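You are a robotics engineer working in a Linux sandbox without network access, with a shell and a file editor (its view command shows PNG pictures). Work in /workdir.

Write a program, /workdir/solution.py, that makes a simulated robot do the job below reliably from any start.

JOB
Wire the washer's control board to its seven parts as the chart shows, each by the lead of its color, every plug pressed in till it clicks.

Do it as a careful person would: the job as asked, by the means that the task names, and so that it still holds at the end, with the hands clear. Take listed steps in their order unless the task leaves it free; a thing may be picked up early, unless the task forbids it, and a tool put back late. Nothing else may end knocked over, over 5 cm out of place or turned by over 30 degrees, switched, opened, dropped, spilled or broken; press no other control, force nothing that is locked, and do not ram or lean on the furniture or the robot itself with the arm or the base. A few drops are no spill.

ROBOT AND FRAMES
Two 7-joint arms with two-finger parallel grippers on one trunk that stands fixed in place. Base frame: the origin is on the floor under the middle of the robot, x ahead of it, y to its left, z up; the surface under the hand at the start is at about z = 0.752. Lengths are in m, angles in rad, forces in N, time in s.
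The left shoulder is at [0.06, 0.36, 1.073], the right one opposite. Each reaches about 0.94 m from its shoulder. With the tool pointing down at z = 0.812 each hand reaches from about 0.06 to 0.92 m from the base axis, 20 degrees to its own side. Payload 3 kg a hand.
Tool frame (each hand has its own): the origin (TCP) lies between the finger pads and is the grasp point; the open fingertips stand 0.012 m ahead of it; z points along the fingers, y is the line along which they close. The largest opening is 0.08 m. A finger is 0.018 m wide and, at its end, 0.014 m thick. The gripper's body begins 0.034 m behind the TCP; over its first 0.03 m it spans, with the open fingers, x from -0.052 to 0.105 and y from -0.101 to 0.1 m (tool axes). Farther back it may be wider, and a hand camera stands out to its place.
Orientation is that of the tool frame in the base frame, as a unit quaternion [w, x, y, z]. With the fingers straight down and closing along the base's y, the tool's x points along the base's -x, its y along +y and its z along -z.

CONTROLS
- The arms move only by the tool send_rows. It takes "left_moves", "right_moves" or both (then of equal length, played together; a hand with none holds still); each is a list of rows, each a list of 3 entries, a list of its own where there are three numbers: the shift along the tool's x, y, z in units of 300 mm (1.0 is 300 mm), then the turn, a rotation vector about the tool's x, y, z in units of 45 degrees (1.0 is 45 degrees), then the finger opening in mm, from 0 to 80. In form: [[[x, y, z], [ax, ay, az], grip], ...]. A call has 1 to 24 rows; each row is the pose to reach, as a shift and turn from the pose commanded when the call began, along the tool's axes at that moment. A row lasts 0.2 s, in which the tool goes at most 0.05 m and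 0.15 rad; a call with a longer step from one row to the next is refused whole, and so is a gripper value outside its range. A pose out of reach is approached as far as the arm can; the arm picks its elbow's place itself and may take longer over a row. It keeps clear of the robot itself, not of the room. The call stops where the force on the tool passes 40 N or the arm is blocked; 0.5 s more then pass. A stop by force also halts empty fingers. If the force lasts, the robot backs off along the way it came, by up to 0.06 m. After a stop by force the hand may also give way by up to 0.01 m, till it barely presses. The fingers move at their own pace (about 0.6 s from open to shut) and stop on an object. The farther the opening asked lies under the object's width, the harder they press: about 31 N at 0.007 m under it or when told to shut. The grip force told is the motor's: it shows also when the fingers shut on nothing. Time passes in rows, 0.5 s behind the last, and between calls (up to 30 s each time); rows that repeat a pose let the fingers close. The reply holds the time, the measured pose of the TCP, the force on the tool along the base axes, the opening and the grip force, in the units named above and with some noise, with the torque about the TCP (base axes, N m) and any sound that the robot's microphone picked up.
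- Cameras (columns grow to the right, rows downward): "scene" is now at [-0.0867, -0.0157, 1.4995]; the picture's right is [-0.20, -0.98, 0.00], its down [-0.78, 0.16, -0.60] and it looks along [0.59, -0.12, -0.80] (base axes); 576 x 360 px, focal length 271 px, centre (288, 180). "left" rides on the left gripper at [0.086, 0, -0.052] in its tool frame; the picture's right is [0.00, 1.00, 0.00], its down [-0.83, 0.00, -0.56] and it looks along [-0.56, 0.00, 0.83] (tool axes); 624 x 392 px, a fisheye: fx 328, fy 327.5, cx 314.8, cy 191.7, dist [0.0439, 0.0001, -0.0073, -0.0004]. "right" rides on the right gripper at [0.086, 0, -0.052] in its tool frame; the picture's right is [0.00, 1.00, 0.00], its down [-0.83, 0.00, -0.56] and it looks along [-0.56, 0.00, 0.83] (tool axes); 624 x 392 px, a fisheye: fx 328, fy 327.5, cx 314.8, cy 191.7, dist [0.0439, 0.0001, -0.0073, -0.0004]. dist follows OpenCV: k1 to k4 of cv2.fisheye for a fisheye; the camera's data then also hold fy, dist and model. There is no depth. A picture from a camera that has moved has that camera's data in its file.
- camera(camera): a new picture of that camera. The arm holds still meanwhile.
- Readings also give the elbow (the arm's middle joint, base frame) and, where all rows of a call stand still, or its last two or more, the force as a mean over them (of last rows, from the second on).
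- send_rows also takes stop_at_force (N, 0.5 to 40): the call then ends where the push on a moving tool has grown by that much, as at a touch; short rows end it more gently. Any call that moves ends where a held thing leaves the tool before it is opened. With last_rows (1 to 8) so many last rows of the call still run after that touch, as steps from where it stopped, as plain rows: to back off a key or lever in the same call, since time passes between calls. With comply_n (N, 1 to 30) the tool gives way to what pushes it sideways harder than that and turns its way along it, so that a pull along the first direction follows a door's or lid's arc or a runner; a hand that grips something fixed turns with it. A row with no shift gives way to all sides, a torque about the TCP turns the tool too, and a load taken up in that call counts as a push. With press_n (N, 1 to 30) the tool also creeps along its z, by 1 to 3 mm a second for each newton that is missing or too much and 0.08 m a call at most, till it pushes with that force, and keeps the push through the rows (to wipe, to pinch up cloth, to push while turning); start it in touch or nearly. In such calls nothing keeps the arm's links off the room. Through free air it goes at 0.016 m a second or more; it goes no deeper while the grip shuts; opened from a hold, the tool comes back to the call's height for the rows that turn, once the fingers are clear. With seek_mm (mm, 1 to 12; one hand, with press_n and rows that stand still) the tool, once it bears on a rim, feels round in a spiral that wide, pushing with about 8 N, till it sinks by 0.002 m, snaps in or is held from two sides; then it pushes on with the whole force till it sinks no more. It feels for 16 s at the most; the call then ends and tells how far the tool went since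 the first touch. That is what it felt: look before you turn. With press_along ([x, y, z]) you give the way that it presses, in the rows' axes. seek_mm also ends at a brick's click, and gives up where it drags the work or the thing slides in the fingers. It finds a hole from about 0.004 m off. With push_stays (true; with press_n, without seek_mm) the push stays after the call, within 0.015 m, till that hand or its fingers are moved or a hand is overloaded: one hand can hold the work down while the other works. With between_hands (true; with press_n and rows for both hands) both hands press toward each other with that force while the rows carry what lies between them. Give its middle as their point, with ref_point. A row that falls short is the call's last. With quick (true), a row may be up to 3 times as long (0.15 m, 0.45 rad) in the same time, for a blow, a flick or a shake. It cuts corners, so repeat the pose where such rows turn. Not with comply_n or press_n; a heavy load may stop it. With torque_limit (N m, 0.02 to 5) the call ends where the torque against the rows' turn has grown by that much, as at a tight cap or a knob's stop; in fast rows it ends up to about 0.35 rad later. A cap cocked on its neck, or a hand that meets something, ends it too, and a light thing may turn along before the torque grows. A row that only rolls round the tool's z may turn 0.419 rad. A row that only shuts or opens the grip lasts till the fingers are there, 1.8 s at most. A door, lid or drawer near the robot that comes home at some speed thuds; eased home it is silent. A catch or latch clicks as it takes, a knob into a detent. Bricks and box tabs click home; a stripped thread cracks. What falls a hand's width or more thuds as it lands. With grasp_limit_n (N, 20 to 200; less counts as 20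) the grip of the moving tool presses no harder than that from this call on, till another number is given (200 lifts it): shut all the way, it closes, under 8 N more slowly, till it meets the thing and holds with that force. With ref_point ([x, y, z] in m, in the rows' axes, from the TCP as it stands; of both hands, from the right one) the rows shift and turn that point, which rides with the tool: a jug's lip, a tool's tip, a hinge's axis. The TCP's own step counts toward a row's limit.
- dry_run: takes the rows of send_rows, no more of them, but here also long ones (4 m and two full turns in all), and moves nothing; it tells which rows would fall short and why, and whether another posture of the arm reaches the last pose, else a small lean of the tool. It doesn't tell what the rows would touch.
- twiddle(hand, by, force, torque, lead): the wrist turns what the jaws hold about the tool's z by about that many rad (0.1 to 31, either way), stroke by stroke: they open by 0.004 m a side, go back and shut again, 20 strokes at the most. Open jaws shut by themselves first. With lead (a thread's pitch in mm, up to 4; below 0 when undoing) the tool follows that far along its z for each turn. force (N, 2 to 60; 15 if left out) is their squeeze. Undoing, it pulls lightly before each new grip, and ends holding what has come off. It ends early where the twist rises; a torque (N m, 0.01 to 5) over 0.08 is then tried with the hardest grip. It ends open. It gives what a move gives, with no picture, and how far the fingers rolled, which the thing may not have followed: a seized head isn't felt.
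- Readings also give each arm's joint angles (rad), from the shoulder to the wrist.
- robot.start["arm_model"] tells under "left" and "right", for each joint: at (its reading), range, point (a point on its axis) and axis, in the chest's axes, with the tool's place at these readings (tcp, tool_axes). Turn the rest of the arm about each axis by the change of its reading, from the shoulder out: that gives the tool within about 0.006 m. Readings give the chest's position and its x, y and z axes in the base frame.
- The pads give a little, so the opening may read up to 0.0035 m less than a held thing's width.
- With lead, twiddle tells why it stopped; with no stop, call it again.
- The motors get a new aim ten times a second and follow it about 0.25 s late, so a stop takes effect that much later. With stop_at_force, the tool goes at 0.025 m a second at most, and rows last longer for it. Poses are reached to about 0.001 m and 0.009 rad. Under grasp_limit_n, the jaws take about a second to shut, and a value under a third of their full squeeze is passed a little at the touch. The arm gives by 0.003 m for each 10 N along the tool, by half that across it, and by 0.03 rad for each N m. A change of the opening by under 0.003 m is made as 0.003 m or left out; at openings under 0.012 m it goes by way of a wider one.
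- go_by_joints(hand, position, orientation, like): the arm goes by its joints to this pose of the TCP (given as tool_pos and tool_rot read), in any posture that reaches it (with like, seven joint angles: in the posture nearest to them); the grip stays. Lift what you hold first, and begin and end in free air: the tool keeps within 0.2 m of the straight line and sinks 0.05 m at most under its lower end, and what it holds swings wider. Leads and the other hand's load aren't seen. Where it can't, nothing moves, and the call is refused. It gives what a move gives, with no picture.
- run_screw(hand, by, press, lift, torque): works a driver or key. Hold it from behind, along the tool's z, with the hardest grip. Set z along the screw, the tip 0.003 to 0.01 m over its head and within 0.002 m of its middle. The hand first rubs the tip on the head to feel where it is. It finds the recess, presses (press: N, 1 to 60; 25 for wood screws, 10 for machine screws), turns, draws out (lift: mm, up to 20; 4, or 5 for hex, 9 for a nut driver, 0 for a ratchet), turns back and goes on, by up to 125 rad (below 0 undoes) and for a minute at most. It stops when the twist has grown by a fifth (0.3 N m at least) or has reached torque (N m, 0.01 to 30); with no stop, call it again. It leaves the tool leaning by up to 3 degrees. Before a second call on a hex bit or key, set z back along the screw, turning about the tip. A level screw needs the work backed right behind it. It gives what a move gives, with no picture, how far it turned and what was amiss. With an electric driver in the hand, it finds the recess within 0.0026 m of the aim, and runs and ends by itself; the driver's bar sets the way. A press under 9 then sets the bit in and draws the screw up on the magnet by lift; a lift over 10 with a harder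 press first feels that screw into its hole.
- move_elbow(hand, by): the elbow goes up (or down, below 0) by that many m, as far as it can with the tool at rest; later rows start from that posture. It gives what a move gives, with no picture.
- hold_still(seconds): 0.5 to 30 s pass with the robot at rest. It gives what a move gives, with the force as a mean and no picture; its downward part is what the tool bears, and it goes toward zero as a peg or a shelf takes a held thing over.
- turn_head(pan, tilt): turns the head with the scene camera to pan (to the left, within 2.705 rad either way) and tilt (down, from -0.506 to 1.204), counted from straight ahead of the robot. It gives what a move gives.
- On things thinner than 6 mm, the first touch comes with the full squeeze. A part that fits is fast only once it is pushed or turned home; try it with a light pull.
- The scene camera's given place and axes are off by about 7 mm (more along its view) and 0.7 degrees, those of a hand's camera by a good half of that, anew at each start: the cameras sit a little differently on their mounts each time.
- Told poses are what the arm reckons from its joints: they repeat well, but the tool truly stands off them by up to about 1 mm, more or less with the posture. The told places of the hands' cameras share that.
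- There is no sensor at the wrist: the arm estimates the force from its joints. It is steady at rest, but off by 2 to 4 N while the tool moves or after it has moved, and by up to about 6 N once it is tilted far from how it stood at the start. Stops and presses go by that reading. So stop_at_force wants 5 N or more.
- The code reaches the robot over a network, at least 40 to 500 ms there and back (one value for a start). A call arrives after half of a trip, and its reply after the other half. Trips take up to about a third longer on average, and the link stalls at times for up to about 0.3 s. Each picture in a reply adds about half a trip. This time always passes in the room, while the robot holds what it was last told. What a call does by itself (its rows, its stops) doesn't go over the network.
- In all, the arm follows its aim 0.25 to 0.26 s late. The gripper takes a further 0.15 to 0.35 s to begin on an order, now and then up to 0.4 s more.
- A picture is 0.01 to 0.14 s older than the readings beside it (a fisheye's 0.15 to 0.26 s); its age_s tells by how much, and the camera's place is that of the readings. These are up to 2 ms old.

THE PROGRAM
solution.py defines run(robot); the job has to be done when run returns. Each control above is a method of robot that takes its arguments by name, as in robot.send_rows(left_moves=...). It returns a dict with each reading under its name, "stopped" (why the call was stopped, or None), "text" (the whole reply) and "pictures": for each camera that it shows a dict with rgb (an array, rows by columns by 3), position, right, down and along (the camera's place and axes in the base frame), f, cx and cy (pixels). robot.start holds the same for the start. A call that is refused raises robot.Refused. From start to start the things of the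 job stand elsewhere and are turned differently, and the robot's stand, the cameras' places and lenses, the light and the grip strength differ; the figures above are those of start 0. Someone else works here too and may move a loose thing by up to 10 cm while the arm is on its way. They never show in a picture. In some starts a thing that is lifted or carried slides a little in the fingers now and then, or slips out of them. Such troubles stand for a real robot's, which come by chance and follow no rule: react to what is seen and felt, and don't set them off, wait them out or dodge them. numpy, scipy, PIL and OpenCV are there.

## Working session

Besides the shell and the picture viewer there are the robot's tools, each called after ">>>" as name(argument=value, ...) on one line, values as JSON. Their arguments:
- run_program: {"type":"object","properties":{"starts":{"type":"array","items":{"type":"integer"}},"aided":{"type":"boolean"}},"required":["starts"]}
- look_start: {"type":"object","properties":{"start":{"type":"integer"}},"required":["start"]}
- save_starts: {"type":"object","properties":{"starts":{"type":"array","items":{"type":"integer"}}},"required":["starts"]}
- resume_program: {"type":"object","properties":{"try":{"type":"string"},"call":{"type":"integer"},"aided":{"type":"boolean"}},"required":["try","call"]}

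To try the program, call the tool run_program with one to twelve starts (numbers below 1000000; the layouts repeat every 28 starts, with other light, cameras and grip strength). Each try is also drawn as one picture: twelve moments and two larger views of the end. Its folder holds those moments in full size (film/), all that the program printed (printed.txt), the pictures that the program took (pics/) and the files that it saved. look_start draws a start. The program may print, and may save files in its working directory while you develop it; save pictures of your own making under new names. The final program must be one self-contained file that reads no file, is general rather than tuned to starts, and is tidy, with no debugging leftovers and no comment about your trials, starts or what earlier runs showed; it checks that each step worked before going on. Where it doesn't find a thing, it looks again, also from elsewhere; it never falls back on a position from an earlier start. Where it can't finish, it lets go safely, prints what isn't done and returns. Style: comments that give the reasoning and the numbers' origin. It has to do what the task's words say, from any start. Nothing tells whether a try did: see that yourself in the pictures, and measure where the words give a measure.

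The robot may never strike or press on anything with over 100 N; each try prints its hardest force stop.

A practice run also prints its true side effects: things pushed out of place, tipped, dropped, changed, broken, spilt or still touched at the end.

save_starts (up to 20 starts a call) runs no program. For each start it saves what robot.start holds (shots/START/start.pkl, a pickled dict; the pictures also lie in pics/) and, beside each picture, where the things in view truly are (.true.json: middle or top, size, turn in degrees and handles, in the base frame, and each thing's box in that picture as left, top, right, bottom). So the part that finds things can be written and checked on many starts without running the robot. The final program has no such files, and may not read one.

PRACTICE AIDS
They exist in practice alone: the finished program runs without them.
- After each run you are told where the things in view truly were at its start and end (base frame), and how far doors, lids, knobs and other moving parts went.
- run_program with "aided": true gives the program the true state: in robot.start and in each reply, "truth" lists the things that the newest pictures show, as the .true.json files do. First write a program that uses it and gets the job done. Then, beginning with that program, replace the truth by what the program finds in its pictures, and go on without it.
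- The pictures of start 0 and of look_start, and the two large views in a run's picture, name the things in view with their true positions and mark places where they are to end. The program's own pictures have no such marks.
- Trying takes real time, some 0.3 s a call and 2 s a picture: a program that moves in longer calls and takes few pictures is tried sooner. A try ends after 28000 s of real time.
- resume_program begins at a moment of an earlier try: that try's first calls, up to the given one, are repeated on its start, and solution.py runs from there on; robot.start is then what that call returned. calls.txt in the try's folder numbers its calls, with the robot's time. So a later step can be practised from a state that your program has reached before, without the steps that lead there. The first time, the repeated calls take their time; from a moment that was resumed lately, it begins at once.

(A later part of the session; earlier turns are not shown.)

```bash
cd /workdir && cat src/10_head.py src/20_picture.py src/30_colour.py src/35_chart.py
```

```text
"""Wires a washer's control board to its seven parts.

The leads lie flat, the sockets face up, and a hand cannot take a lying plug from behind. So:
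one hand takes a plug at a slant; the other holds its metal nose like a vise while the first
takes it anew from behind; the second plug now hangs free and the other hand takes it there.
The first plug goes in, the second is straightened in the same way and goes in too.
"""
from collections import Counter
from contextlib import suppress

import cv2
import numpy as np
from scipy.optimize import least_squares, linear_sum_assignment
from scipy.spatial.transform import Rotation

HANDS = ("left", "right")
OTHER = {"left": "right", "right": "left"}
SIDE = {"left": 1.0, "right": -1.0}
X, Y, Z = np.eye(3)

# The panel, as measured with the hand cameras. Its frame: the origin lies on the table under the
# board's middle socket, x points to the row of parts and y to the left. Sockets 0 to 6 are the
# board's and 7 to 13 the parts', each row from left to right; the places are the holes' mouths.
SOCKETS = np.array([[0.0, 0.042 * (3 - i), 0.039] for i in range(7)]
                   + [[0.155, 0.062 * (3 - i), 0.0586] for i in range(7)])
TABLE_Z = 0.74          # a first value only: the survey measures it from the sockets

# The plug, measured likewise. Its frame: the origin is the middle of the body's front face,
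# z points along the nose and x along the nose's wide side.
BODY, BODY_LENGTH = 0.016, 0.023
NOSE_WIDE, NOSE_NARROW, NOSE_LENGTH = 0.012, 0.008, 0.014


def on_plate(u, v):
    """Whether places in the panel's frame are over its base plate, which is 10 mm thick."""
    return (u > -0.05) & (u < 0.22) & (abs(v) < 0.225)


def rad(degrees):
    return np.radians(degrees)


def turn(vector):
    """The rotation matrix of a rotation vector, or of each in an array."""
    return Rotation.from_rotvec(vector).as_matrix()


def turn_vector(matrix):
    return Rotation.from_matrix(matrix).as_rotvec()


def unit(v):
    return v / (np.linalg.norm(v, axis=-1, keepdims=True) + 1e-12)


def attitude(yaw, pitch):
    """Tool axes, by degrees. At (0, 0) the fingers point down and the camera is on the robot's
    side; a positive pitch swings the fingers ahead and the camera down."""
    return turn(rad(yaw) * Z) @ turn(-rad(pitch) * Y) @ np.diag([-1.0, 1.0, -1.0])


def search(score, start, spread, rounds=12, count=200):
    """The parameters with the best score, by drawing clouds that close in on their best tenth.
    score takes an array of parameter rows and the share of the rounds that is done."""
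    random = np.random.default_rng(0)
    best, cloud = np.array(start, float), np.diag(np.square(spread))
    for k in range(rounds):
        tried = random.multivariate_normal(best, cloud, count)
        tried[0] = best
        top = tried[np.argsort(-score(tried, k / (rounds - 1)))[:count // 10]]
        best, cloud = top.mean(0), 0.75 * np.cov(top.T) + 0.35 * cloud
    return best


# ---------------------------------------------------------------------------- pictures

class Picture:
    """A picture with its camera. mount corrects the told place (shift and turn, camera axes);
    white is the colour that this camera gives to grey things."""

    def __init__(self, data, mount=np.zeros(6), white=np.ones(3)):
        self.data = data
        self.rgb = np.ascontiguousarray(data["rgb"] / white, np.float32)
        self.size = np.array(self.rgb.shape[1::-1])
        u, _, vt = np.linalg.svd(np.stack([data["right"], data["down"], data["along"]], 1))
        self.told = np.array(data["position"]), u @ vt
        self.focal = np.array([data["f"], data.get("fy", data["f"])])
        self.centre = np.array([data["cx"], data["cy"]])
        self.dist = data.get("dist")
        self.set_mount(mount)

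    def set_mount(self, mount):
        place, axes = self.told
        self.place, self.axes = place + axes @ mount[:3], axes @ turn(mount[3:])

    def _stretch(self, angle):
        k, a2 = self.dist, angle * angle
        return 1 + a2 * (k[0] + a2 * (k[1] + a2 * (k[2] + a2 * k[3])))

    def project(self, points):
        q = (points - self.place) @ self.axes
        if self.dist is None:
            return self.centre + self.focal * q[..., :2] / np.maximum(q[..., 2:], 1e-3)
        r = np.hypot(q[..., :1], q[..., 1:2]) + 1e-9
        angle = np.minimum(np.arctan2(r, q[..., 2:]), 1.5)
        return self.centre + self.focal * q[..., :2] * (angle * self._stretch(angle) / r)

    def ray(self, pixels):
        xy = (np.asarray(pixels, float) - self.centre) / self.focal
        r = np.linalg.norm(xy, axis=-1, keepdims=True) + 1e-9
        if self.dist is None:
            angle = np.arctan(r)
        else:
            angle = r
            for _ in range(6):
                angle = r / self._stretch(angle)
        return np.concatenate([xy * np.sin(angle) / r, np.cos(angle)], -1) @ self.axes.T

    def at_height(self, pixels, z):
        d = self.ray(pixels)
        return self.place + d * (z - self.place[2]) / d[..., 2:]

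    def shows(self, points, margin=2):
        uv = self.project(points)
        return np.all((uv > margin) & (uv < self.size - 1 - margin), -1)

    def hide_pads(self, tool, opening):
        """Paints the fingers' black pads grey, since they would pass for a black plug."""
        for side in (1, -1):
            pad = [[x, side * (opening / 2 + y), z] for x in (-0.011, 0.011) for y in (-0.002, 0.017) for z in (-0.014, 0.014)]
            cv2.fillConvexPoly(self.rgb, cv2.convexHull(np.int32(self.project(tool.point(pad)))), (128, 128, 128))

    def at(self, points, image=None):
        """What the picture (or an image derived from it) shows at these points in space."""
        return sample(self.rgb if image is None else image, self.project(points))


def sample(image, pixels):
    flat = pixels.reshape(-1, 2).astype(np.float32)
    count = len(flat)
    # cv2.remap takes only maps with sides under 32767, so the list is folded into rows.
    flat = np.concatenate([flat, np.zeros((-count % 512, 2), np.float32)]).reshape(-1, 512, 2)
    values = cv2.remap(image, flat, None, cv2.INTER_LINEAR, borderMode=cv2.BORDER_REPLICATE)
    return values.reshape((-1,) + image.shape[2:])[:count].reshape(pixels.shape[:-1] + image.shape[2:])


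def level_grid(xs, ys, z):
    gx, gy = np.meshgrid(xs, ys, indexing="ij")
    return np.stack([gx, gy, np.full_like(gx, z)], -1)


def ramp(value, low, high):
    return np.clip((value - low) / (high - low), 0, 1)


# ---------------------------------------------------------------------------- the panel

class Panel:
    def __init__(self, x, y, z, yaw):
        self.values = np.array([x, y, z, yaw])
        self.origin, self.axes, self.yaw = self.values[:3], turn(yaw * Z), np.degrees(yaw)
        self.sockets = self.world(SOCKETS)

    def world(self, local):
        return self.origin + np.asarray(local, float) @ self.axes.T

    def local(self, points):
        return (points - self.origin) @ self.axes


def find_panel(picture):
    """The panel's rough place, from the pattern of 14 dark holes in white blocks, and how many
    holes' worth of that pattern were seen there."""
    step = 0.002
    xs, ys = np.arange(0.15, 1.0, step), np.arange(-0.6, 0.6, step)
    holes = []
    for z in SOCKETS[[0, 7], 2]:
        light = np.log(picture.at(level_grid(xs, ys, TABLE_Z + z)).min(-1) + 20)
        smooth = cv2.blur(light, (3, 3))
        rim = np.min([np.roll(smooth, s, (0, 1)) for s in ((0, 4), (0, -4), (4, 0), (-5, 0))], 0)
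        holes.append(cv2.dilate(ramp(rim - cv2.blur(light, (3, 4)), 0, 0.5), np.ones((3, 3))))
    best, panel = -1.0, None
    for yaw in rad(np.arange(-40, 41)):
        shifts = np.round(SOCKETS @ turn(yaw * Z).T / step).astype(int)
        score = sum(np.roll(holes[k // 7], -s[:2], (0, 1)) for k, s in enumerate(shifts))
        score = cv2.blur(score, (2, 2))
        i, j = np.unravel_index(score.argmax(), score.shape)
        if score[i, j] > best:
            best, panel = score[i, j], Panel(xs[i], ys[j], TABLE_Z, yaw)
    return panel, best


def hole_pixel(picture, guess):
    """The pixel of the middle of the hole that lies within 8 mm of guess, or None."""
    span = np.arange(-24, 25) * 0.0004
    patch = level_grid(span, span, 0.0)
    for _ in range(5):
        if not picture.shows(guess + patch[::48, ::48]).all():
            return None
        grey = picture.at(guess + patch).mean(-1)
        dark, light = np.percentile(grey, [5, 75])
        if light < 1.6 * dark + 10:
            return None
        weight = ramp(grey, (dark + 5 * light) / 6 * 0.8 + dark * 0.2, (5 * dark + light) / 6)
        guess = guess + np.average(patch.reshape(-1, 3), 0, weight.ravel())
    # The hole measures 9 by 12.5 mm; anything dark at the patch's rim is something in the way.
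    clear = max(weight[[0, -1]].max(), weight[:, [0, -1]].max()) < 0.4
    return picture.project(guess) if clear and 80 < weight.sum() * 0.16 < 150 else None


def calibrate(views, panel):
    """Fits the panel's place and both cameras' mounts to the holes in all views at once.
    Returns None if too few holes were seen, or if they miss their places by over a pixel."""
    seen = []
    for hand in HANDS:
        for picture in views[hand]:
            # The mount's error may put the holes 1 cm off, so each view is first matched alone.
            span = np.arange(-10, 11) * 0.002
            shifts = level_grid(span, span, 0.0).reshape(-1, 1, 3)
            light = np.log(cv2.GaussianBlur(picture.rgb.min(-1), (0, 0), 1.5) + 20)
            places = panel.sockets + shifts
            rim = np.min([picture.at(places + d, light) for d in (X * 0.009, X * -0.009, Y * 0.008, Y * -0.008)], 0)
            shift = shifts[np.clip(rim - picture.at(places, light), 0, 1).sum(1).argmax(), 0]
            pixels = {k: hole_pixel(picture, s + shift) for k, s in enumerate(panel.sockets)}
            found = [k for k in pixels if pixels[k] is not None]
            if len(found) >= 5:
                seen.append((hand, picture, found, np.array([pixels[k] for k in found])))
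    if min(sum(s[0] == hand for s in seen) for hand in HANDS) < 3:
        return None

    def misses(x):
        sockets, rows = Panel(*x[:4]).sockets, []
        for hand, picture, found, pixels in seen:
            picture.set_mount(x[4:10] if hand == "left" else x[10:])
            rows.append((picture.project(sockets[found]) - pixels).ravel())
        return np.concatenate(rows)

    fit = least_squares(misses, np.r_[panel.values, np.zeros(12)], x_scale=0.001, loss="soft_l1", f_scale=0.5)
    if np.median(abs(fit.fun)) > 1:
        return None
    return Panel(*fit.x[:4]), {"left": fit.x[4:10], "right": fit.x[10:]}


def white_of(picture, panel):
    """This camera's colour for the grey plate, read on the bare strip between the rows."""
    strip = panel.world(level_grid(np.linspace(0.06, 0.085, 6), np.linspace(-0.15, 0.15, 30), 0.01))
    colour = np.median(picture.at(strip).reshape(-1, 3), 0)
    return colour / colour.mean()


# ---------------------------------------------------------------------------- colours

# Per colour: the hues (degrees) where it begins, is sure, is still sure and ends, and the
# saturations where it begins and is sure. The bounds lie halfway to the neighbours; the wooden
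# top has a hue of 37 and a saturation up to 0.45. "board" is the green of the control board.
HUES = {"red": (-26, -14, 7, 14, 0.35, 0.6), "orange": (10, 16, 27, 33, 0.45, 0.65),
        "yellow": (42, 49, 62, 72, 0.3, 0.52), "green": (75, 110, 133, 146, 0.22, 0.48),
        "blue": (195, 210, 235, 247, 0.2, 0.5), "purple": (246, 258, 285, 320, 0.2, 0.48),
        "board": (110, 130, 150, 170, 0.25, 0.45)}
COLOURS = ("red", "orange", "yellow", "green", "blue", "purple", "black")


def likeness(picture, colour, vivid=1.0):
    """An image that is 1 where the picture has this colour and 0 where it has not."""
    hue, saturation, value = np.moveaxis(cv2.cvtColor(picture.rgb, cv2.COLOR_RGB2HSV), -1, 0)
    light = value / np.percentile(value, 80)        # the exposure changes from picture to picture
    if colour == "black":
        return ramp(light / vivid, 0.5, 0.22) * ramp(saturation * light, 0.16, 0.09)
    begin, sure, last, end, pale, full = HUES[colour]
    hue = (hue - begin) % 360 + begin
    return (ramp(hue, begin, sure) * ramp(hue, end, last) * ramp(saturation * vivid, pale, full)
            * ramp(light, 0.06, 0.14))


# ---------------------------------------------------------------------------- the chart

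def read_chart(picture, panel):
    """Returns {colour: (board socket, part socket)} and the chart's frame, or None.

    The chart is a map of the panel: its green band is the board and its boxes are the parts,
    both in the panel's order. The band measures 0.382 by 0.066 m and its upper edge lies
    0.075 m over the table; the sheet leans back by 30 degrees and its lines are 0.13 m tall."""
    def on_sheet(places, left, up):
        """Points of the sheet, for each place (x, y, yaw) of the band's upper edge."""
        local = np.stack([up * np.sin(rad(30)), left, 0.075 + up * np.cos(rad(30))], -1)
        return local @ turn(places[:, 2:] * Z).transpose(0, 2, 1) + np.insert(places[:, None, :2], 2, TABLE_Z, -1)

    left, up = (g.ravel() for g in np.meshgrid(np.arange(-0.225, 0.226, 0.01), np.arange(-0.085, 0.026, 0.01)))
    sign = np.where((abs(left) < 0.191) & (up < 0) & (up > -0.066), 1.0, -1.0)
    green = cv2.blur(likeness(picture, "board"), (7, 7))
    place = search(lambda places, _: picture.at(on_sheet(places, left, up), green) @ sign,
                   [*panel.world([0.33, 0, 0])[:2], 0], [0.05, 0.07, 0.25], 25)

    maps = [likeness(picture, colour, vivid=1.4) for colour in COLOURS]     # print is paler than plastic
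    rows = []
    for pitch, heights in ((0.05, (0.008, 0.012, 0.016)), (0.056, (0.11, 0.115, 0.12, 0.125))):
        slot, up, across = np.meshgrid(pitch * (3 - np.arange(7)), heights, np.linspace(-0.018, 0.018, 37), indexing="ij")
        windows = on_sheet(place[None], (slot + across).ravel(), up.ravel()).reshape(slot.shape + (3,))
        score = np.array([picture.at(windows, m).max(2).mean(1) for m in maps])
        _, slots = linear_sum_assignment(-score)
        # Six clear lines settle the seventh, which a bright picture may bleach.
        if np.sort(score[np.arange(7), slots])[1] < 0.4:
            return None
        rows.append(slots)
    wiring = {colour: (int(rows[0][k]), 7 + int(rows[1][k])) for k, colour in enumerate(COLOURS)}
    return wiring, Panel(*place[:2], TABLE_Z, place[2])
```

```bash
cd /workdir && cat src/40_plug.py src/45_arm.py
```

```text
# ---------------------------------------------------------------------------- plugs

class Pose:
    """A place and axes in space; or many of them, stacked along the first index."""

    def __init__(self, place, axes):
        self.place, self.axes = np.asarray(place, float), np.asarray(axes, float)

    def __matmul__(self, inner):
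        return Pose(self.place + (self.axes @ inner.place[..., None])[..., 0], self.axes @ inner.axes)

    def inverse(self):
        return Pose(-self.place @ self.axes, self.axes.T)

    def point(self, local):
        return self.place + np.asarray(local, float) @ self.axes.T

    def shifted(self, by):
        return Pose(self.place + by, self.axes)

    def first(self):
        return Pose(self.place[0], self.axes[0])


def plug_edges():
    """Points along the coloured edges of a plug, as arrays: the point, the normals of the two
    faces that meet there, the radius of the rounding and the length that the point stands for."""
    rows, rounding = [], 0.0008
    half, middle = np.array([BODY, BODY, BODY_LENGTH]) / 2 - rounding, -Z * BODY_LENGTH / 2
    for a, b, along in ((X, Y, Z), (Y, Z, X), (Z, X, Y)):
        for n, m in ((a, b), (a, -b), (-a, b), (-a, -b)):
            rows += [(middle + (n + m + along * t) * half, n, m, rounding, along @ half / 2) for t in (-0.8, -0.3, 0.3, 0.8)]
    for n, m in ((X, Y), (X, -Y), (-X, Y), (-X, -Y)):       # the boot, and the cable's straight start
        rows += [(-Z * (BODY_LENGTH + back), n, m, radius, 0.004)
                 for back, radius in ((0.002, 0.003), (0.006, 0.0025), (0.011, 0.0017))]
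    return [np.array(column) for column in zip(*rows)]


EDGES = plug_edges()


def outline_score(views, plugs, width):
    """For each of many plug poses: how well its outline has the colour inside and not outside,
    from 0 to 1. views are pairs of a picture and its likeness; width is the tolerance in m."""
    points, n, m, radius, length = EDGES
    total = 0.0
    for picture, like in views:
        sight = ((picture.place - plugs.place)[:, None] @ plugs.axes) - points
        k, e = np.nonzero(((sight * n).sum(-1) > 0) != ((sight * m).sum(-1) > 0))      # on the outline
        distance = np.linalg.norm(sight[k, e], axis=-1)
        out = np.cross(np.cross(n, m)[e], sight[k, e]) / distance[:, None]
        weight = np.linalg.norm(out, axis=-1) * length[e]
        out = unit(out * np.sign((out * (n + m)[e]).sum(-1, keepdims=True)))
        # Under 1.5 pixels the lens's blur decides, not the tolerance.
        step = np.maximum(width, 1.5 * distance / picture.focal[0])
        offsets = radius[e, None] + np.array([-1, -0.4, 0.4, 1]) * step[:, None]
        offsets = np.where(radius[e, None] > 0.001, np.maximum(offsets, 0), offsets)   # stay within the thin boot
        local = points[e, None] + offsets[..., None] * out[:, None]
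        contrast = picture.at(plugs.place[k, None] + local @ plugs.axes[k].transpose(0, 2, 1), like) @ [0.5, 0.5, -0.5, -0.5]
        total = total + np.bincount(k, weight * contrast) / np.bincount(k, weight)
    return total / len(views)


def fit_plug(views, poses, start, spread, trust=0.0):
    """The best of the poses(parameters) near start, as (pose, score, parameters). With trust,
    parameters one spread from the start have to score that much better."""
    def score(values, done):
        penalty = trust * np.square((values - start) / spread).sum(-1)
        return outline_score(views, poses(values), 0.005 * 0.16 ** done) - penalty

    best = search(score, start, spread, 14, 150)[None]
    return poses(best).first(), outline_score(views, poses(best), 0.003)[0], best[0]


def lying(values):
    """Plugs flat on the table, by the body's middle (x, y) and the nose's heading."""
    axes = turn(values[:, 2:3] * Z) @ np.stack([Z, -Y, X], 1)
    return Pose(np.insert(values[:, :2], 2, TABLE_Z + BODY / 2, 1) + axes[..., 2] * BODY_LENGTH / 2, axes)


def loose(values):
    """Plugs in any pose, by the body's middle, the roll and the lean (about x and y) from nose down."""
    axes = turn(np.insert(values[:, 4:], 2, 0, 1)) @ turn(values[:, 3:4] * Z) @ attitude(0, 0)
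    return Pose(values[:, :3] + axes[..., 2] * BODY_LENGTH / 2, axes)


def gripped(values):
    """Plugs between the pads, in the tool frame: x and z of the front face, and the slant."""
    return Pose(np.insert(values[:, :2], 1, 0, 1), turn(values[:, 2:] * Y))


LOOSE_SPREAD = np.array([0.003, 0.003, 0.003, 0.3, 0.15, 0.15])


def loose_plug(views, places):
    """The plug whose body shows in all views near one of these places, as fit_plug gives it."""
    def blobs(picture, like):
        size = int(0.014 * picture.focal[0] / np.linalg.norm(places.mean(0) - picture.place))
        return picture.at(places, cv2.blur(like, (size, size)) - 0.7 * cv2.blur(like, (3 * size, 3 * size)))

    middle = places[np.min([blobs(*view) for view in views], 0).argmax()]
    # A body's outline is much alike from several sides, so the fit starts from all round.
    leans = [(0, 0)] + [(lean * np.cos(a), lean * np.sin(a)) for lean in (0.75, 1.45) for a in rad(np.arange(0, 360, 45))]
    fits = [fit_plug(views, loose, np.r_[middle, roll, lean], LOOSE_SPREAD) for lean in leans for roll in rad([0, 45])]
    return max(fits, key=lambda fit: fit[1])


def lying_plugs(picture, colour, xs, ys):
    """The plugs of this colour that lie within the grid xs, ys (1 mm apart), best first."""
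    like, grid = likeness(picture, colour), level_grid(xs, ys, TABLE_Z + 0.01)
    seen = picture.at(grid, like) * picture.shows(grid)
    # A body fills a 13 mm square, which no cable does, and leaves most of a 41 mm square free.
    blobs = cv2.blur(seen, (13, 13)) - np.maximum(cv2.blur(seen, (41, 41)) - 0.3, 0) * 2
    found = []
    for _ in range(6):
        i, j = np.unravel_index(blobs.argmax(), blobs.shape)
        if blobs[i, j] < 0.55:
            break
        near = np.s_[max(i - 14, 0):i + 15, max(j - 14, 0):j + 15]
        x, y, _ = np.average(grid[near].reshape(-1, 3), 0, np.maximum(blobs[near] - 0.5, 0).ravel())
        blobs[near] = 0
        headings = np.array([[x, y, a] for a in rad(np.arange(0, 360, 10))])
        start = headings[outline_score([(picture, like)], lying(headings), 0.004).argmax()]
        fits = [fit_plug([(picture, like)], lying, start + [0, 0, flip], [0.002, 0.002, 0.15]) for flip in (0, np.pi)]
        _, score, values = max(fits, key=lambda fit: fit[1])
        if score > 0.45 and all(np.linalg.norm(values[:2] - other[:2]) > 0.012 for _, other in found):
            found.append((score, values))
    return [values for _, values in sorted(found, key=lambda plug: -plug[0])]


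def tangles(picture, colour, ends, others):
    """How badly lifting each of a lead's lying plugs would drag the other leads along.

    0: nothing lies on this lead. 1: from this end, the cable passes over another before it dives
    under one, so lifting undoes half of their clasp. 2: it dives first, and would wind the other
    round itself. A cable that dives shows as two pieces in the picture."""
    step, corner = 0.0005, np.mean([end[:2] for end in ends], 0) - 0.2
    grid = level_grid(corner[0] + step * np.arange(800), corner[1] + step * np.arange(800), TABLE_Z + 0.003)

    def pieces(of):
        mask = (picture.at(grid, likeness(picture, of, vivid=1.2)) > 0.4) & picture.shows(grid)
        _, labels, stats, _ = cv2.connectedComponentsWithStats(np.uint8(mask))
        return labels * (stats[labels, cv2.CC_STAT_AREA] > 200)     # under 14 mm of cable is noise

    labels = pieces(colour)
    own = [labels[i - 8:i + 8, j - 8:j + 8].max()
           for i, j in (np.clip((end[:2] - corner) / step, 8, 792).astype(int) for end in ends)]
    if len(own) == 2 and own[0] == own[1] > 0:
        return [0, 0]
    theirs = [pieces(other) for other in others]
    beside = [cv2.dilate(np.uint8(labels == piece), np.ones((7, 7))) > 0 for piece in own]
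    return [1 if any(len(set(other[near]) - {0}) > 1 for other in theirs) else 2 for near in beside]


def cable_points(pictures, colour, heights):
    """Points in space at which all the pictures show something thin in this colour."""
    # Seen from 0.3 m, a cable is 4 pixels wide and a plug 17.
    thin = [cv2.morphologyEx(likeness(p, colour, vivid=1.2), cv2.MORPH_TOPHAT, np.ones((9, 9))) for p in pictures]
    pixels = np.argwhere(thin[0] > 0.5)[:, ::-1]
    points = np.concatenate([pictures[0].at_height(pixels, z) for z in heights] + [np.zeros((1, 3))])
    return points[np.min([p.at(points, t) * p.shows(points) for p, t in zip(pictures, thin)], 0) > 0.5]


# ---------------------------------------------------------------------------- the arms

# Points on the outside of a hand, tool frame: its body, the box on its back, the camera, the
# fingertips and the wrist.
HAND_POINTS = np.array([[x, y, z] for x in (-0.03, 0.03) for y in (-0.1, -0.05, 0, 0.05, 0.1) for z in (-0.034, -0.1)]
                       + [[-0.055, 0, -0.06], [0.105, -0.02, -0.034], [0.105, 0.02, -0.034], [0.105, 0, -0.075]]
                       + [[0, -0.03, 0.012], [0, 0.03, 0.012]]
                       + [[x, y, z] for x in (-0.055, 0.055) for y in (-0.055, 0.055) for z in (-0.15, -0.25)])
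# The same as boxes from corner to corner: the body, the camera with the box, and the fingers.
HAND_BOXES = np.array([[[-0.033, -0.102, -0.25], [0.033, 0.102, -0.034]], [[-0.053, -0.025, -0.25], [0.105, 0.025, -0.034]],
                       [[-0.01, -0.028, -0.034], [0.01, 0.028, 0.012]]])
# The room, measured from the panel's origin. A wall stands 0.76 m to the left and other work as far
# to the right. The wall's window has a sill at the shoulder's height, whose nearest corner is SILL.
ROOM, SILL = 0.725, np.array([-0.41, 0.635])


class Arm:
    """An arm's kinematics. Rows turn the joints by the least that does it and let the elbow drift,
    blind to the room; so each move is foreseen, and the elbow is swung first where that helps.
    Postures are rows of seven joint angles."""

    def __init__(self, start, hand):
        model, chest = start["arm_model"][hand], Pose(start["chest position"], np.transpose(start["chest axes"]))
        self.at, (self.low, self.high) = np.array(model["at"]), np.transpose(model["range"])
        self.low[3] = 0.5           # the elbow is straight at 0.47
        self.points, self.axes = chest.point(model["point"]), unit(np.array(model["axis"]) @ chest.axes.T)
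        self.tool = chest @ Pose(model["tcp"], np.transpose(model["tool_axes"]))
        self.side = SIDE[hand]
        # How far the arm may go to its side, and the sill's corner. Till the panel is found, the
        # room is taken to be the narrowest in which the robot can stand.
        self.limit, self.sill = 0.58, np.array([0.0, 0.48])

    def within_reach(self, pose):
        """The pose, drawn in at its height as far as needed. By the model, the wrist (0.21 m behind
        the TCP) gets 0.76 m from the shoulder in every attitude, and needs 0.17 m to its side."""
        wrist = pose.point([0, 0, -0.21])
        out = wrist - self.side * max(self.side * wrist[1] + 0.17 - self.limit, 0) * Y - self.points[0]
        out[:2] *= min(np.sqrt(0.76 ** 2 - out[2] ** 2) / np.linalg.norm(out[:2]), 1)
        return pose.shifted(self.points[0] + out - wrist)

    def links(self, postures):
        """The tool's poses, and the joints' points and axes."""
        turns = turn(((postures - self.at)[..., None] * self.axes).reshape(-1, 3)).reshape(-1, 7, 3, 3)
        moved, points, axes = Pose(np.zeros(3), np.eye(3)), [], []
        for k in range(7):
            moved = moved @ Pose(self.points[k] - turns[:, k] @ self.points[k], turns[:, k])
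            points.append(moved.place + moved.axes @ self.points[k])
            axes.append(moved.axes @ self.axes[k])
        return moved @ self.tool, np.stack(points, 1), np.stack(axes, 1)

    def toward(self, postures, goal, wish=0.0):
        """The postures that reach goal and differ least from postures + wish, and their strain:
        0 at ease, 1 more where the goal is missed, and 1 for each mm that the arm is too far out."""
        for _ in range(3):
            tool, points, axes = self.links(postures)
            # A turn counts like a shift at 0.3 m from its axis.
            miss = np.c_[goal.place - tool.place, 0.3 * turn_vector(goal.axes @ tool.axes.transpose(0, 2, 1))]
            effect = np.concatenate([np.cross(axes, tool.place[:, None] - points), 0.3 * axes], -1)
            wish = wish + np.zeros_like(postures)
            rest = miss[..., None] - effect.transpose(0, 2, 1) @ wish[..., None]
            step = wish + (effect @ np.linalg.solve(effect.transpose(0, 2, 1) @ effect + 1e-4 * np.eye(6), rest))[..., 0]
            postures, wish = np.clip(postures + np.clip(step, -0.4, 0.4), self.low, self.high), 0.0
        # The housings of elbow and wrist are drums, 0.13 m thick, that reach 0.13 m along their axes.
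        drums = self.side * points[:, [3, 5], 1] + 0.065 * abs(axes[:, [3, 5], 1]) + 0.065
        out = np.maximum(drums.max(1), (self.side * goal.point(HAND_POINTS)[:, 1]).max()) - self.limit
        # The shoulder's housing ends in a ball of 0.065 m radius, which keeps 0.01 m from the sill.
        ball = (points[:, 1] + 0.075 * axes[:, 1])[:, :2]
        out = np.maximum(out, 0.075 - np.linalg.norm(np.maximum((ball - self.sill) * [1, -1], 0), axis=1))
        spare = np.minimum(postures - self.low, self.high - postures).min(1)
        return postures, (ramp(np.linalg.norm(miss, axis=1), 0.001, 0.005) + 1000 * np.maximum(out, 0)
                          + 0.4 * ramp(out, -0.04, 0) + 0.3 * ramp(spare, 0.3, 0) + 2 * ramp(points[:, 3, 2], 1.1, 0.95))

    def plan(self, posture, poses):
        """For a move through poses: (the postures of the swing before it, the last posture, the strain)."""
        tool, points, axes = self.links(posture[None])
        effect = np.c_[np.cross(axes[0], tool.place - points[0]), axes[0]]
        swing, wish = [np.array([posture, posture])], np.linalg.svd(effect.T)[2][6] * [[1], [-1]]
        for _ in range(12):
            swing.append(self.toward(swing[-1], tool.first(), 0.15 * wish)[0])
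            wish = unit(swing[-1] - swing[-2])
        swing = np.array(swing)
        postures, at_start = self.toward(swing.reshape(-1, 7), tool.first())
        # Only what is worse than the present posture counts: the arm may always get out of a strait.
        strain = np.maximum.accumulate(at_start.reshape(-1, 2)).ravel()
        for pose in poses:
            postures, there = self.toward(postures, pose)
            strain = np.maximum(strain, there)
        # Shoulder or wrist flip over, into a narrow range, where joints 1 and 3, or 5, pass a right angle.
        flipping = 0.1 * (postures[:, [0, 2]] ** 2).sum(1) + ramp(abs(postures[:, 4]), 1.6, 2.8) + 0.5 * ramp(postures[:, 5], 0.4, -0.4)
        steps = np.arange(len(postures)) // 2
        best = np.argmin(strain + there + flipping + 0.1 * (steps > 0) + 0.01 * steps)
        return swing[1:steps[best] + 1, best % 2], postures[best], strain[best] - (at_start[0] if at_start[0] > 0.7 else 0)
```

```bash
cd /workdir && cat src/50_rig.py src/60_job.py
```

```text
# ---------------------------------------------------------------------------- the robot

CAMERA_PLACE, CAMERA_AXIS = np.array([0.086, 0, -0.052]), np.array([-0.56, 0, 0.83])     # tool frame
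POSTURE = [0.0, -0.5, 0.0, 2.5, 0.0, 1.15, 0.0]      # joint angles of a parked arm, the elbow up


class Trouble(Exception):
    """A step did not work out. The caller looks at what the hands hold and goes on from there."""


def between(hand, start, end, step):
    """The pose at each share of the way from start to end, and how many rows of that step it takes.
    Lean and roll go evenly, the roll counted from the middle of the last joint's range, so that the
    hand turns the way round that it can."""
    middle, ends = attitude(-SIDE[hand] * 45, 0), []
    for pose in (start, end):
        along = middle.T @ pose.axes[:, 2]
        lean = unit(np.cross(Z, along)) * np.arccos(np.clip(along[2], -1, 1))
        ends.append(np.r_[pose.place, lean, turn_vector(turn(-lean) @ middle.T @ pose.axes)[2]])

    def at(share):
        v = ends[0] + share * (ends[1] - ends[0])
        return Pose(v[:3], middle @ turn(v[3:6]) @ turn(v[6] * Z))

    far, swing = 8 * np.max([apart(at(k / 8), at((k + 1) / 8)) for k in range(8)], 0)
    return at, int(max(far / step, swing / 0.14)) + 1       # a row may turn by 0.15 rad


def apart(a, b):
    return np.linalg.norm(a.place - b.place), np.linalg.norm(turn_vector(a.axes @ b.axes.T))


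def row_to(start, pose, grip):
    step = start.inverse() @ pose
    return [(step.place / 0.3).tolist(), (turn_vector(step.axes) / rad(45)).tolist(), float(grip)]


class Rig:
    """The robot, with its newest readings and its cameras' corrections."""

    def __init__(self, robot):
        self.robot, self.reading = robot, robot.start
        self.grip = {hand: min(80.0, 1000 * self.width(hand)) for hand in HANDS}
        self.arms = {hand: Arm(robot.start, hand) for hand in HANDS}
        self.mount = {hand: np.zeros(6) for hand in HANDS}
        self.white = {hand: np.ones(3) for hand in HANDS}
        self.popped = False         # a plug was heard to leave its socket
        self.bumps = 0              # how often an arm has touched the room

    def call(self, control, **arguments):
        try:
            self.reading = getattr(self.robot, control)(**arguments)
        except self.robot.Refused as refusal:
            raise Trouble(f"{control} was refused: {refusal}")
        self.popped |= self.heard("pop")
        self.bumps += "leant on" in self.reading["text"]
        return self.reading

    def heard(self, sound):
        return sound in str(self.reading.get("heard"))

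    def pose(self, hand):
        turned = Rotation.from_quat(np.roll(self.reading[hand + "_tool_rot"], -1))
        return Pose(self.reading[hand + "_tool_pos"], turned.as_matrix())

    def width(self, hand):
        return self.reading[hand + "_grip_width"]

    def look(self, hand):
        picture = Picture(self.robot.camera(camera=hand)["pictures"][hand], self.mount[hand], self.white[hand])
        if self.width(hand) > 0.03:
            picture.hide_pads(self.pose(hand), self.width(hand))
        return picture

    def foresee(self, hand, path):
        """Arm.plan for each leg of a path."""
        posture = np.array(self.reading[hand + "_joint angles"])
        for leg in zip([self.pose(hand)] + path, path):
            at, count = between(hand, *leg, 0.04)
            swing, posture, strain = self.arms[hand].plan(posture, [at((k + 1) / count) for k in range(count)])
            yield swing, strain

    def reaches(self, hand, path):
        return all(strain < 1 for _, strain in self.foresee(hand, path))

    def set_posture(self, hand, pose, like):
        with suppress(Trouble):         # refused, nothing moves; the move that follows is checked anyway
            self.call("go_by_joints", hand=hand, position=pose.place.tolist(), like=list(like),
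                      orientation=np.roll(Rotation.from_matrix(pose.axes).as_quat(), 1).tolist())

    def play(self, goals, step=0.045, **options):
        """Moves the hands together to their goals, by step a row; returns why it stopped, or None."""
        ways = {hand: between(hand, self.pose(hand), goal, step) for hand, goal in goals.items()}
        for hand, goal in goals.items():
            far, turning = apart(self.pose(hand), goal)
            if far > 0.035 or turning > 0.2:
                (swing, strain), = self.foresee(hand, [goal])
                if strain > 5:
                    return f"the {hand} arm has no room for this move"
                for posture in swing[::-2][::-1]:       # in steps of 0.3 rad, the tool stays within 3 mm
                    self.set_posture(hand, ways[hand][0](0), posture)
        count = max(count for _, count in ways.values())
        shares = np.r_[np.arange(1, count + 1) / count, 1]      # the last pose twice, to settle before a picture
        # 20 rows turn by less than half a turn, so each call's rotation vectors are unambiguous.
        for first in range(0, len(shares), 20):
            rows = {hand: [at(share) for share in shares[first:first + 20]] for hand, (at, _) in ways.items()}
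            moves = {hand + "_moves": [row_to(self.pose(hand), pose, self.grip[hand]) for pose in rows[hand]] for hand in rows}
            if self.call("send_rows", **moves, **options)["stopped"]:
                return self.reading["stopped"]
            for hand in rows:
                far, turning = apart(self.pose(hand), rows[hand][-1])
                if far > 0.003 + step / 3 or turning > 0.1:     # a call may end a third of a row behind
                    return f"the {hand} hand fell short by {far:.3f} m and {turning:.2f} rad"
        return None

    def move(self, step=0.045, **paths):
        """Moves the hands through their lists of poses, of which only the last must be in reach."""
        for goals in zip(*paths.values()):
            stopped = self.play(dict(zip(paths, goals)), step)
            if self.reading["stopped"]:
                break
        if stopped:
            raise Trouble(stopped)

    def lower(self, hand, goal, force, enough=0.002):
        """Goes to goal or till the hand bears on something, and returns the way that is left.
        The force's estimate may stop it in free air, so it goes on as long as that gains way."""
        left = np.inf
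        while True:
            stopped = self.play({hand: goal}, 0.004, stop_at_force=force)
            before, left = left, apart(self.pose(hand), goal)[0]
            if not stopped or left < enough or left > before - 0.003:
                return left

    def set_grip(self, hand, opening):
        self.grip[hand] = opening
        self.call("send_rows", **{hand + "_moves": [[[0, 0, 0], [0, 0, 0], opening]] * 2})

    def view(self, hand, target, distance, yaw, pitch):
        """Points the hand's camera at target from that distance, and takes a picture."""
        axes = attitude(yaw, pitch)
        # A view from elsewhere serves as well, since the picture tells its camera's place.
        self.play({hand: self.arms[hand].within_reach(Pose(target - axes @ (CAMERA_PLACE + distance * CAMERA_AXIS), axes))})
        return self.look(hand)

    def park(self, *hands):
        """Up and out to the hand's own side, where it is in nobody's way."""
        for hand in hands:
            now = self.pose(hand)
            home = Pose([0.42, SIDE[hand] * min(0.46, self.arms[hand].limit - 0.2), 1.12], attitude(0, 0))
            if now.place[2] < 1.02:
                self.play({hand: self.arms[hand].within_reach(Pose(np.r_[now.place[:2], 1.04], now.axes))})
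            if self.play({hand: home}) or np.abs(self.reading[hand + "_joint angles"])[[0, 2, 4]].max() > 1.6:
                self.set_posture(hand, home, POSTURE)


# ---------------------------------------------------------------------------- the job

def in_hand(slant, under=0.0):
    """The parameters of gripped() for a plug at that slant, its axis that far under the TCP. With
    the front face 16 mm beyond the TCP, the fingertips stay 4 mm off the socket."""
    x, _, z = turn(rad(slant) * Y) @ [-under, 0, 0.016]
    return np.array([x, z, rad(slant)])


def hand_for(plug, held):
    """The tool's pose in which a plug that is held like this has that pose."""
    return plug @ gripped(held[None]).first().inverse()


def spun(pose, vector):
    """The pose, turned in its place about its own axes."""
    return Pose(pose.place, pose.axes @ turn(vector))


class Job:
    def __init__(self, robot):
        self.rig = Rig(robot)
        self.panel = self.chart = self.wiring = None
        self.seated = set()         # the sockets whose plugs have clicked
        self.doubtful = set()       # those of them that may have come loose again
        self.held = {}              # per hand, oldest grip first: as for gripped(), or None if just anyhow
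        self.straight = set()       # the hands whose plugs are ready to go in
        self.tries = Counter()      # how often a colour was picked, or a socket was tried
        self.random = np.random.default_rng(0)

    def shut_on_body(self, hand):
        """Shuts the fingers, and tells whether they read a body's 16 mm less the pads' give."""
        self.rig.set_grip(hand, 0)
        return 0.0135 < self.rig.width(hand) < 0.0175

    def release(self, hand, opening):
        self.rig.set_grip(hand, opening)
        self.held.pop(hand, None)
        self.straight.discard(hand)

    # ------------------------------------------------------------------------ the survey

    def rough_panel(self):
        """The head's camera is too coarse to be sure of the holes; it only tells where to look first."""
        guess, _ = find_panel(Picture(self.rig.robot.camera(camera="scene")["pictures"]["scene"]))
        for x, y in [guess.world([0.06, 0.05, 0])[:2]] + [(x, y) for x in (0.5, 0.7) for y in (0, 0.2, -0.2)]:
            panel, holes = find_panel(self.rig.view("left", np.array([x, y, TABLE_Z + 0.045]), 0.36, 0, -20))
            if holes > 11:                  # chance patterns reach 10 holes
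                return panel
        raise Trouble("the panel was not found")

    def survey(self):
        """Measures the panel and the hand cameras' mounts, and reads the chart."""
        rig = self.rig
        rig.park(*HANDS)
        rough, views = self.rough_panel(), {}
        for hand in HANDS:
            # Views that differ in distance, yaw and pitch tell the mount's error from the panel's place.
            views[hand] = [rig.view(hand, rough.world([u, SIDE[hand] * v, 0.045]), distance, rough.yaw + SIDE[hand] * yaw, pitch)
                           for u, v, distance, yaw, pitch in
                           ((0.06, 0.14, 0.34, 0, -20), (0.04, 0.05, 0.26, 80, -45), (0.06, -0.08, 0.3, 0, -20),
                            (0.06, 0.05, 0.26, -70, -15), (0.02, 0.0, 0.18, 0, 0), (0.14, 0.1, 0.2, 0, 0))]
            rig.park(hand)
        fit = calibrate(views, rough)
        if fit is None:
            raise Trouble("the sockets could not be measured")
        self.panel, rig.mount = fit
        for arm in rig.arms.values():
            arm.limit, arm.sill = ROOM + arm.side * self.panel.origin[1], SILL + self.panel.origin[:2]
        rig.white = {hand: white_of(views[hand][2], self.panel) for hand in HANDS}
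        for distance, pitch in ((0.36, 25), (0.42, 10)):
            for hand in HANDS:
                picture = rig.view(hand, self.panel.world([0.3, 0, 0.15]), distance, self.panel.yaw - SIDE[hand] * 10, pitch)
                rig.park(hand)
                found = read_chart(picture, self.panel)
                if found:
                    self.wiring, self.chart = found
                    return
        raise Trouble("the chart could not be read")

    def clears_chart(self, pose):
        """The sheet is 0.4 m wide and 0.28 m high and leans back by 30 degrees; 12 mm are kept from it."""
        x, y, height = self.chart.local(pose.point(HAND_POINTS)).T
        return not ((x > 0.58 * height - 0.055) & (x < 0.25) & (abs(y) < 0.215) & (height < 0.29)).any()

    def has_room(self, pose, margin=0.02):
        """Whether a hand in this pose keeps off the table, the chart, the sockets and their plugs."""
        # A socket with its part is up to 32 mm wide; a seated plug's boot ends 33 mm over it.
        corners = np.array([[x, y, z] for x in (-0.016, 0.016) for y in (-0.016, 0.016) for z in (0, -0.02)])
        posts = np.concatenate([*(self.panel.sockets[:, None] + corners), self.panel.sockets[list(self.seated)] + 0.033 * Z])
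        posts = pose.inverse().point(posts)[:, None]
        struck = ((posts > HAND_BOXES[:, 0] - margin) & (posts < HAND_BOXES[:, 1] + margin)).all(-1).any()
        return not struck and self.clears_chart(pose) and self.panel.local(pose.point(HAND_POINTS))[:, 2].min() > -0.004
```

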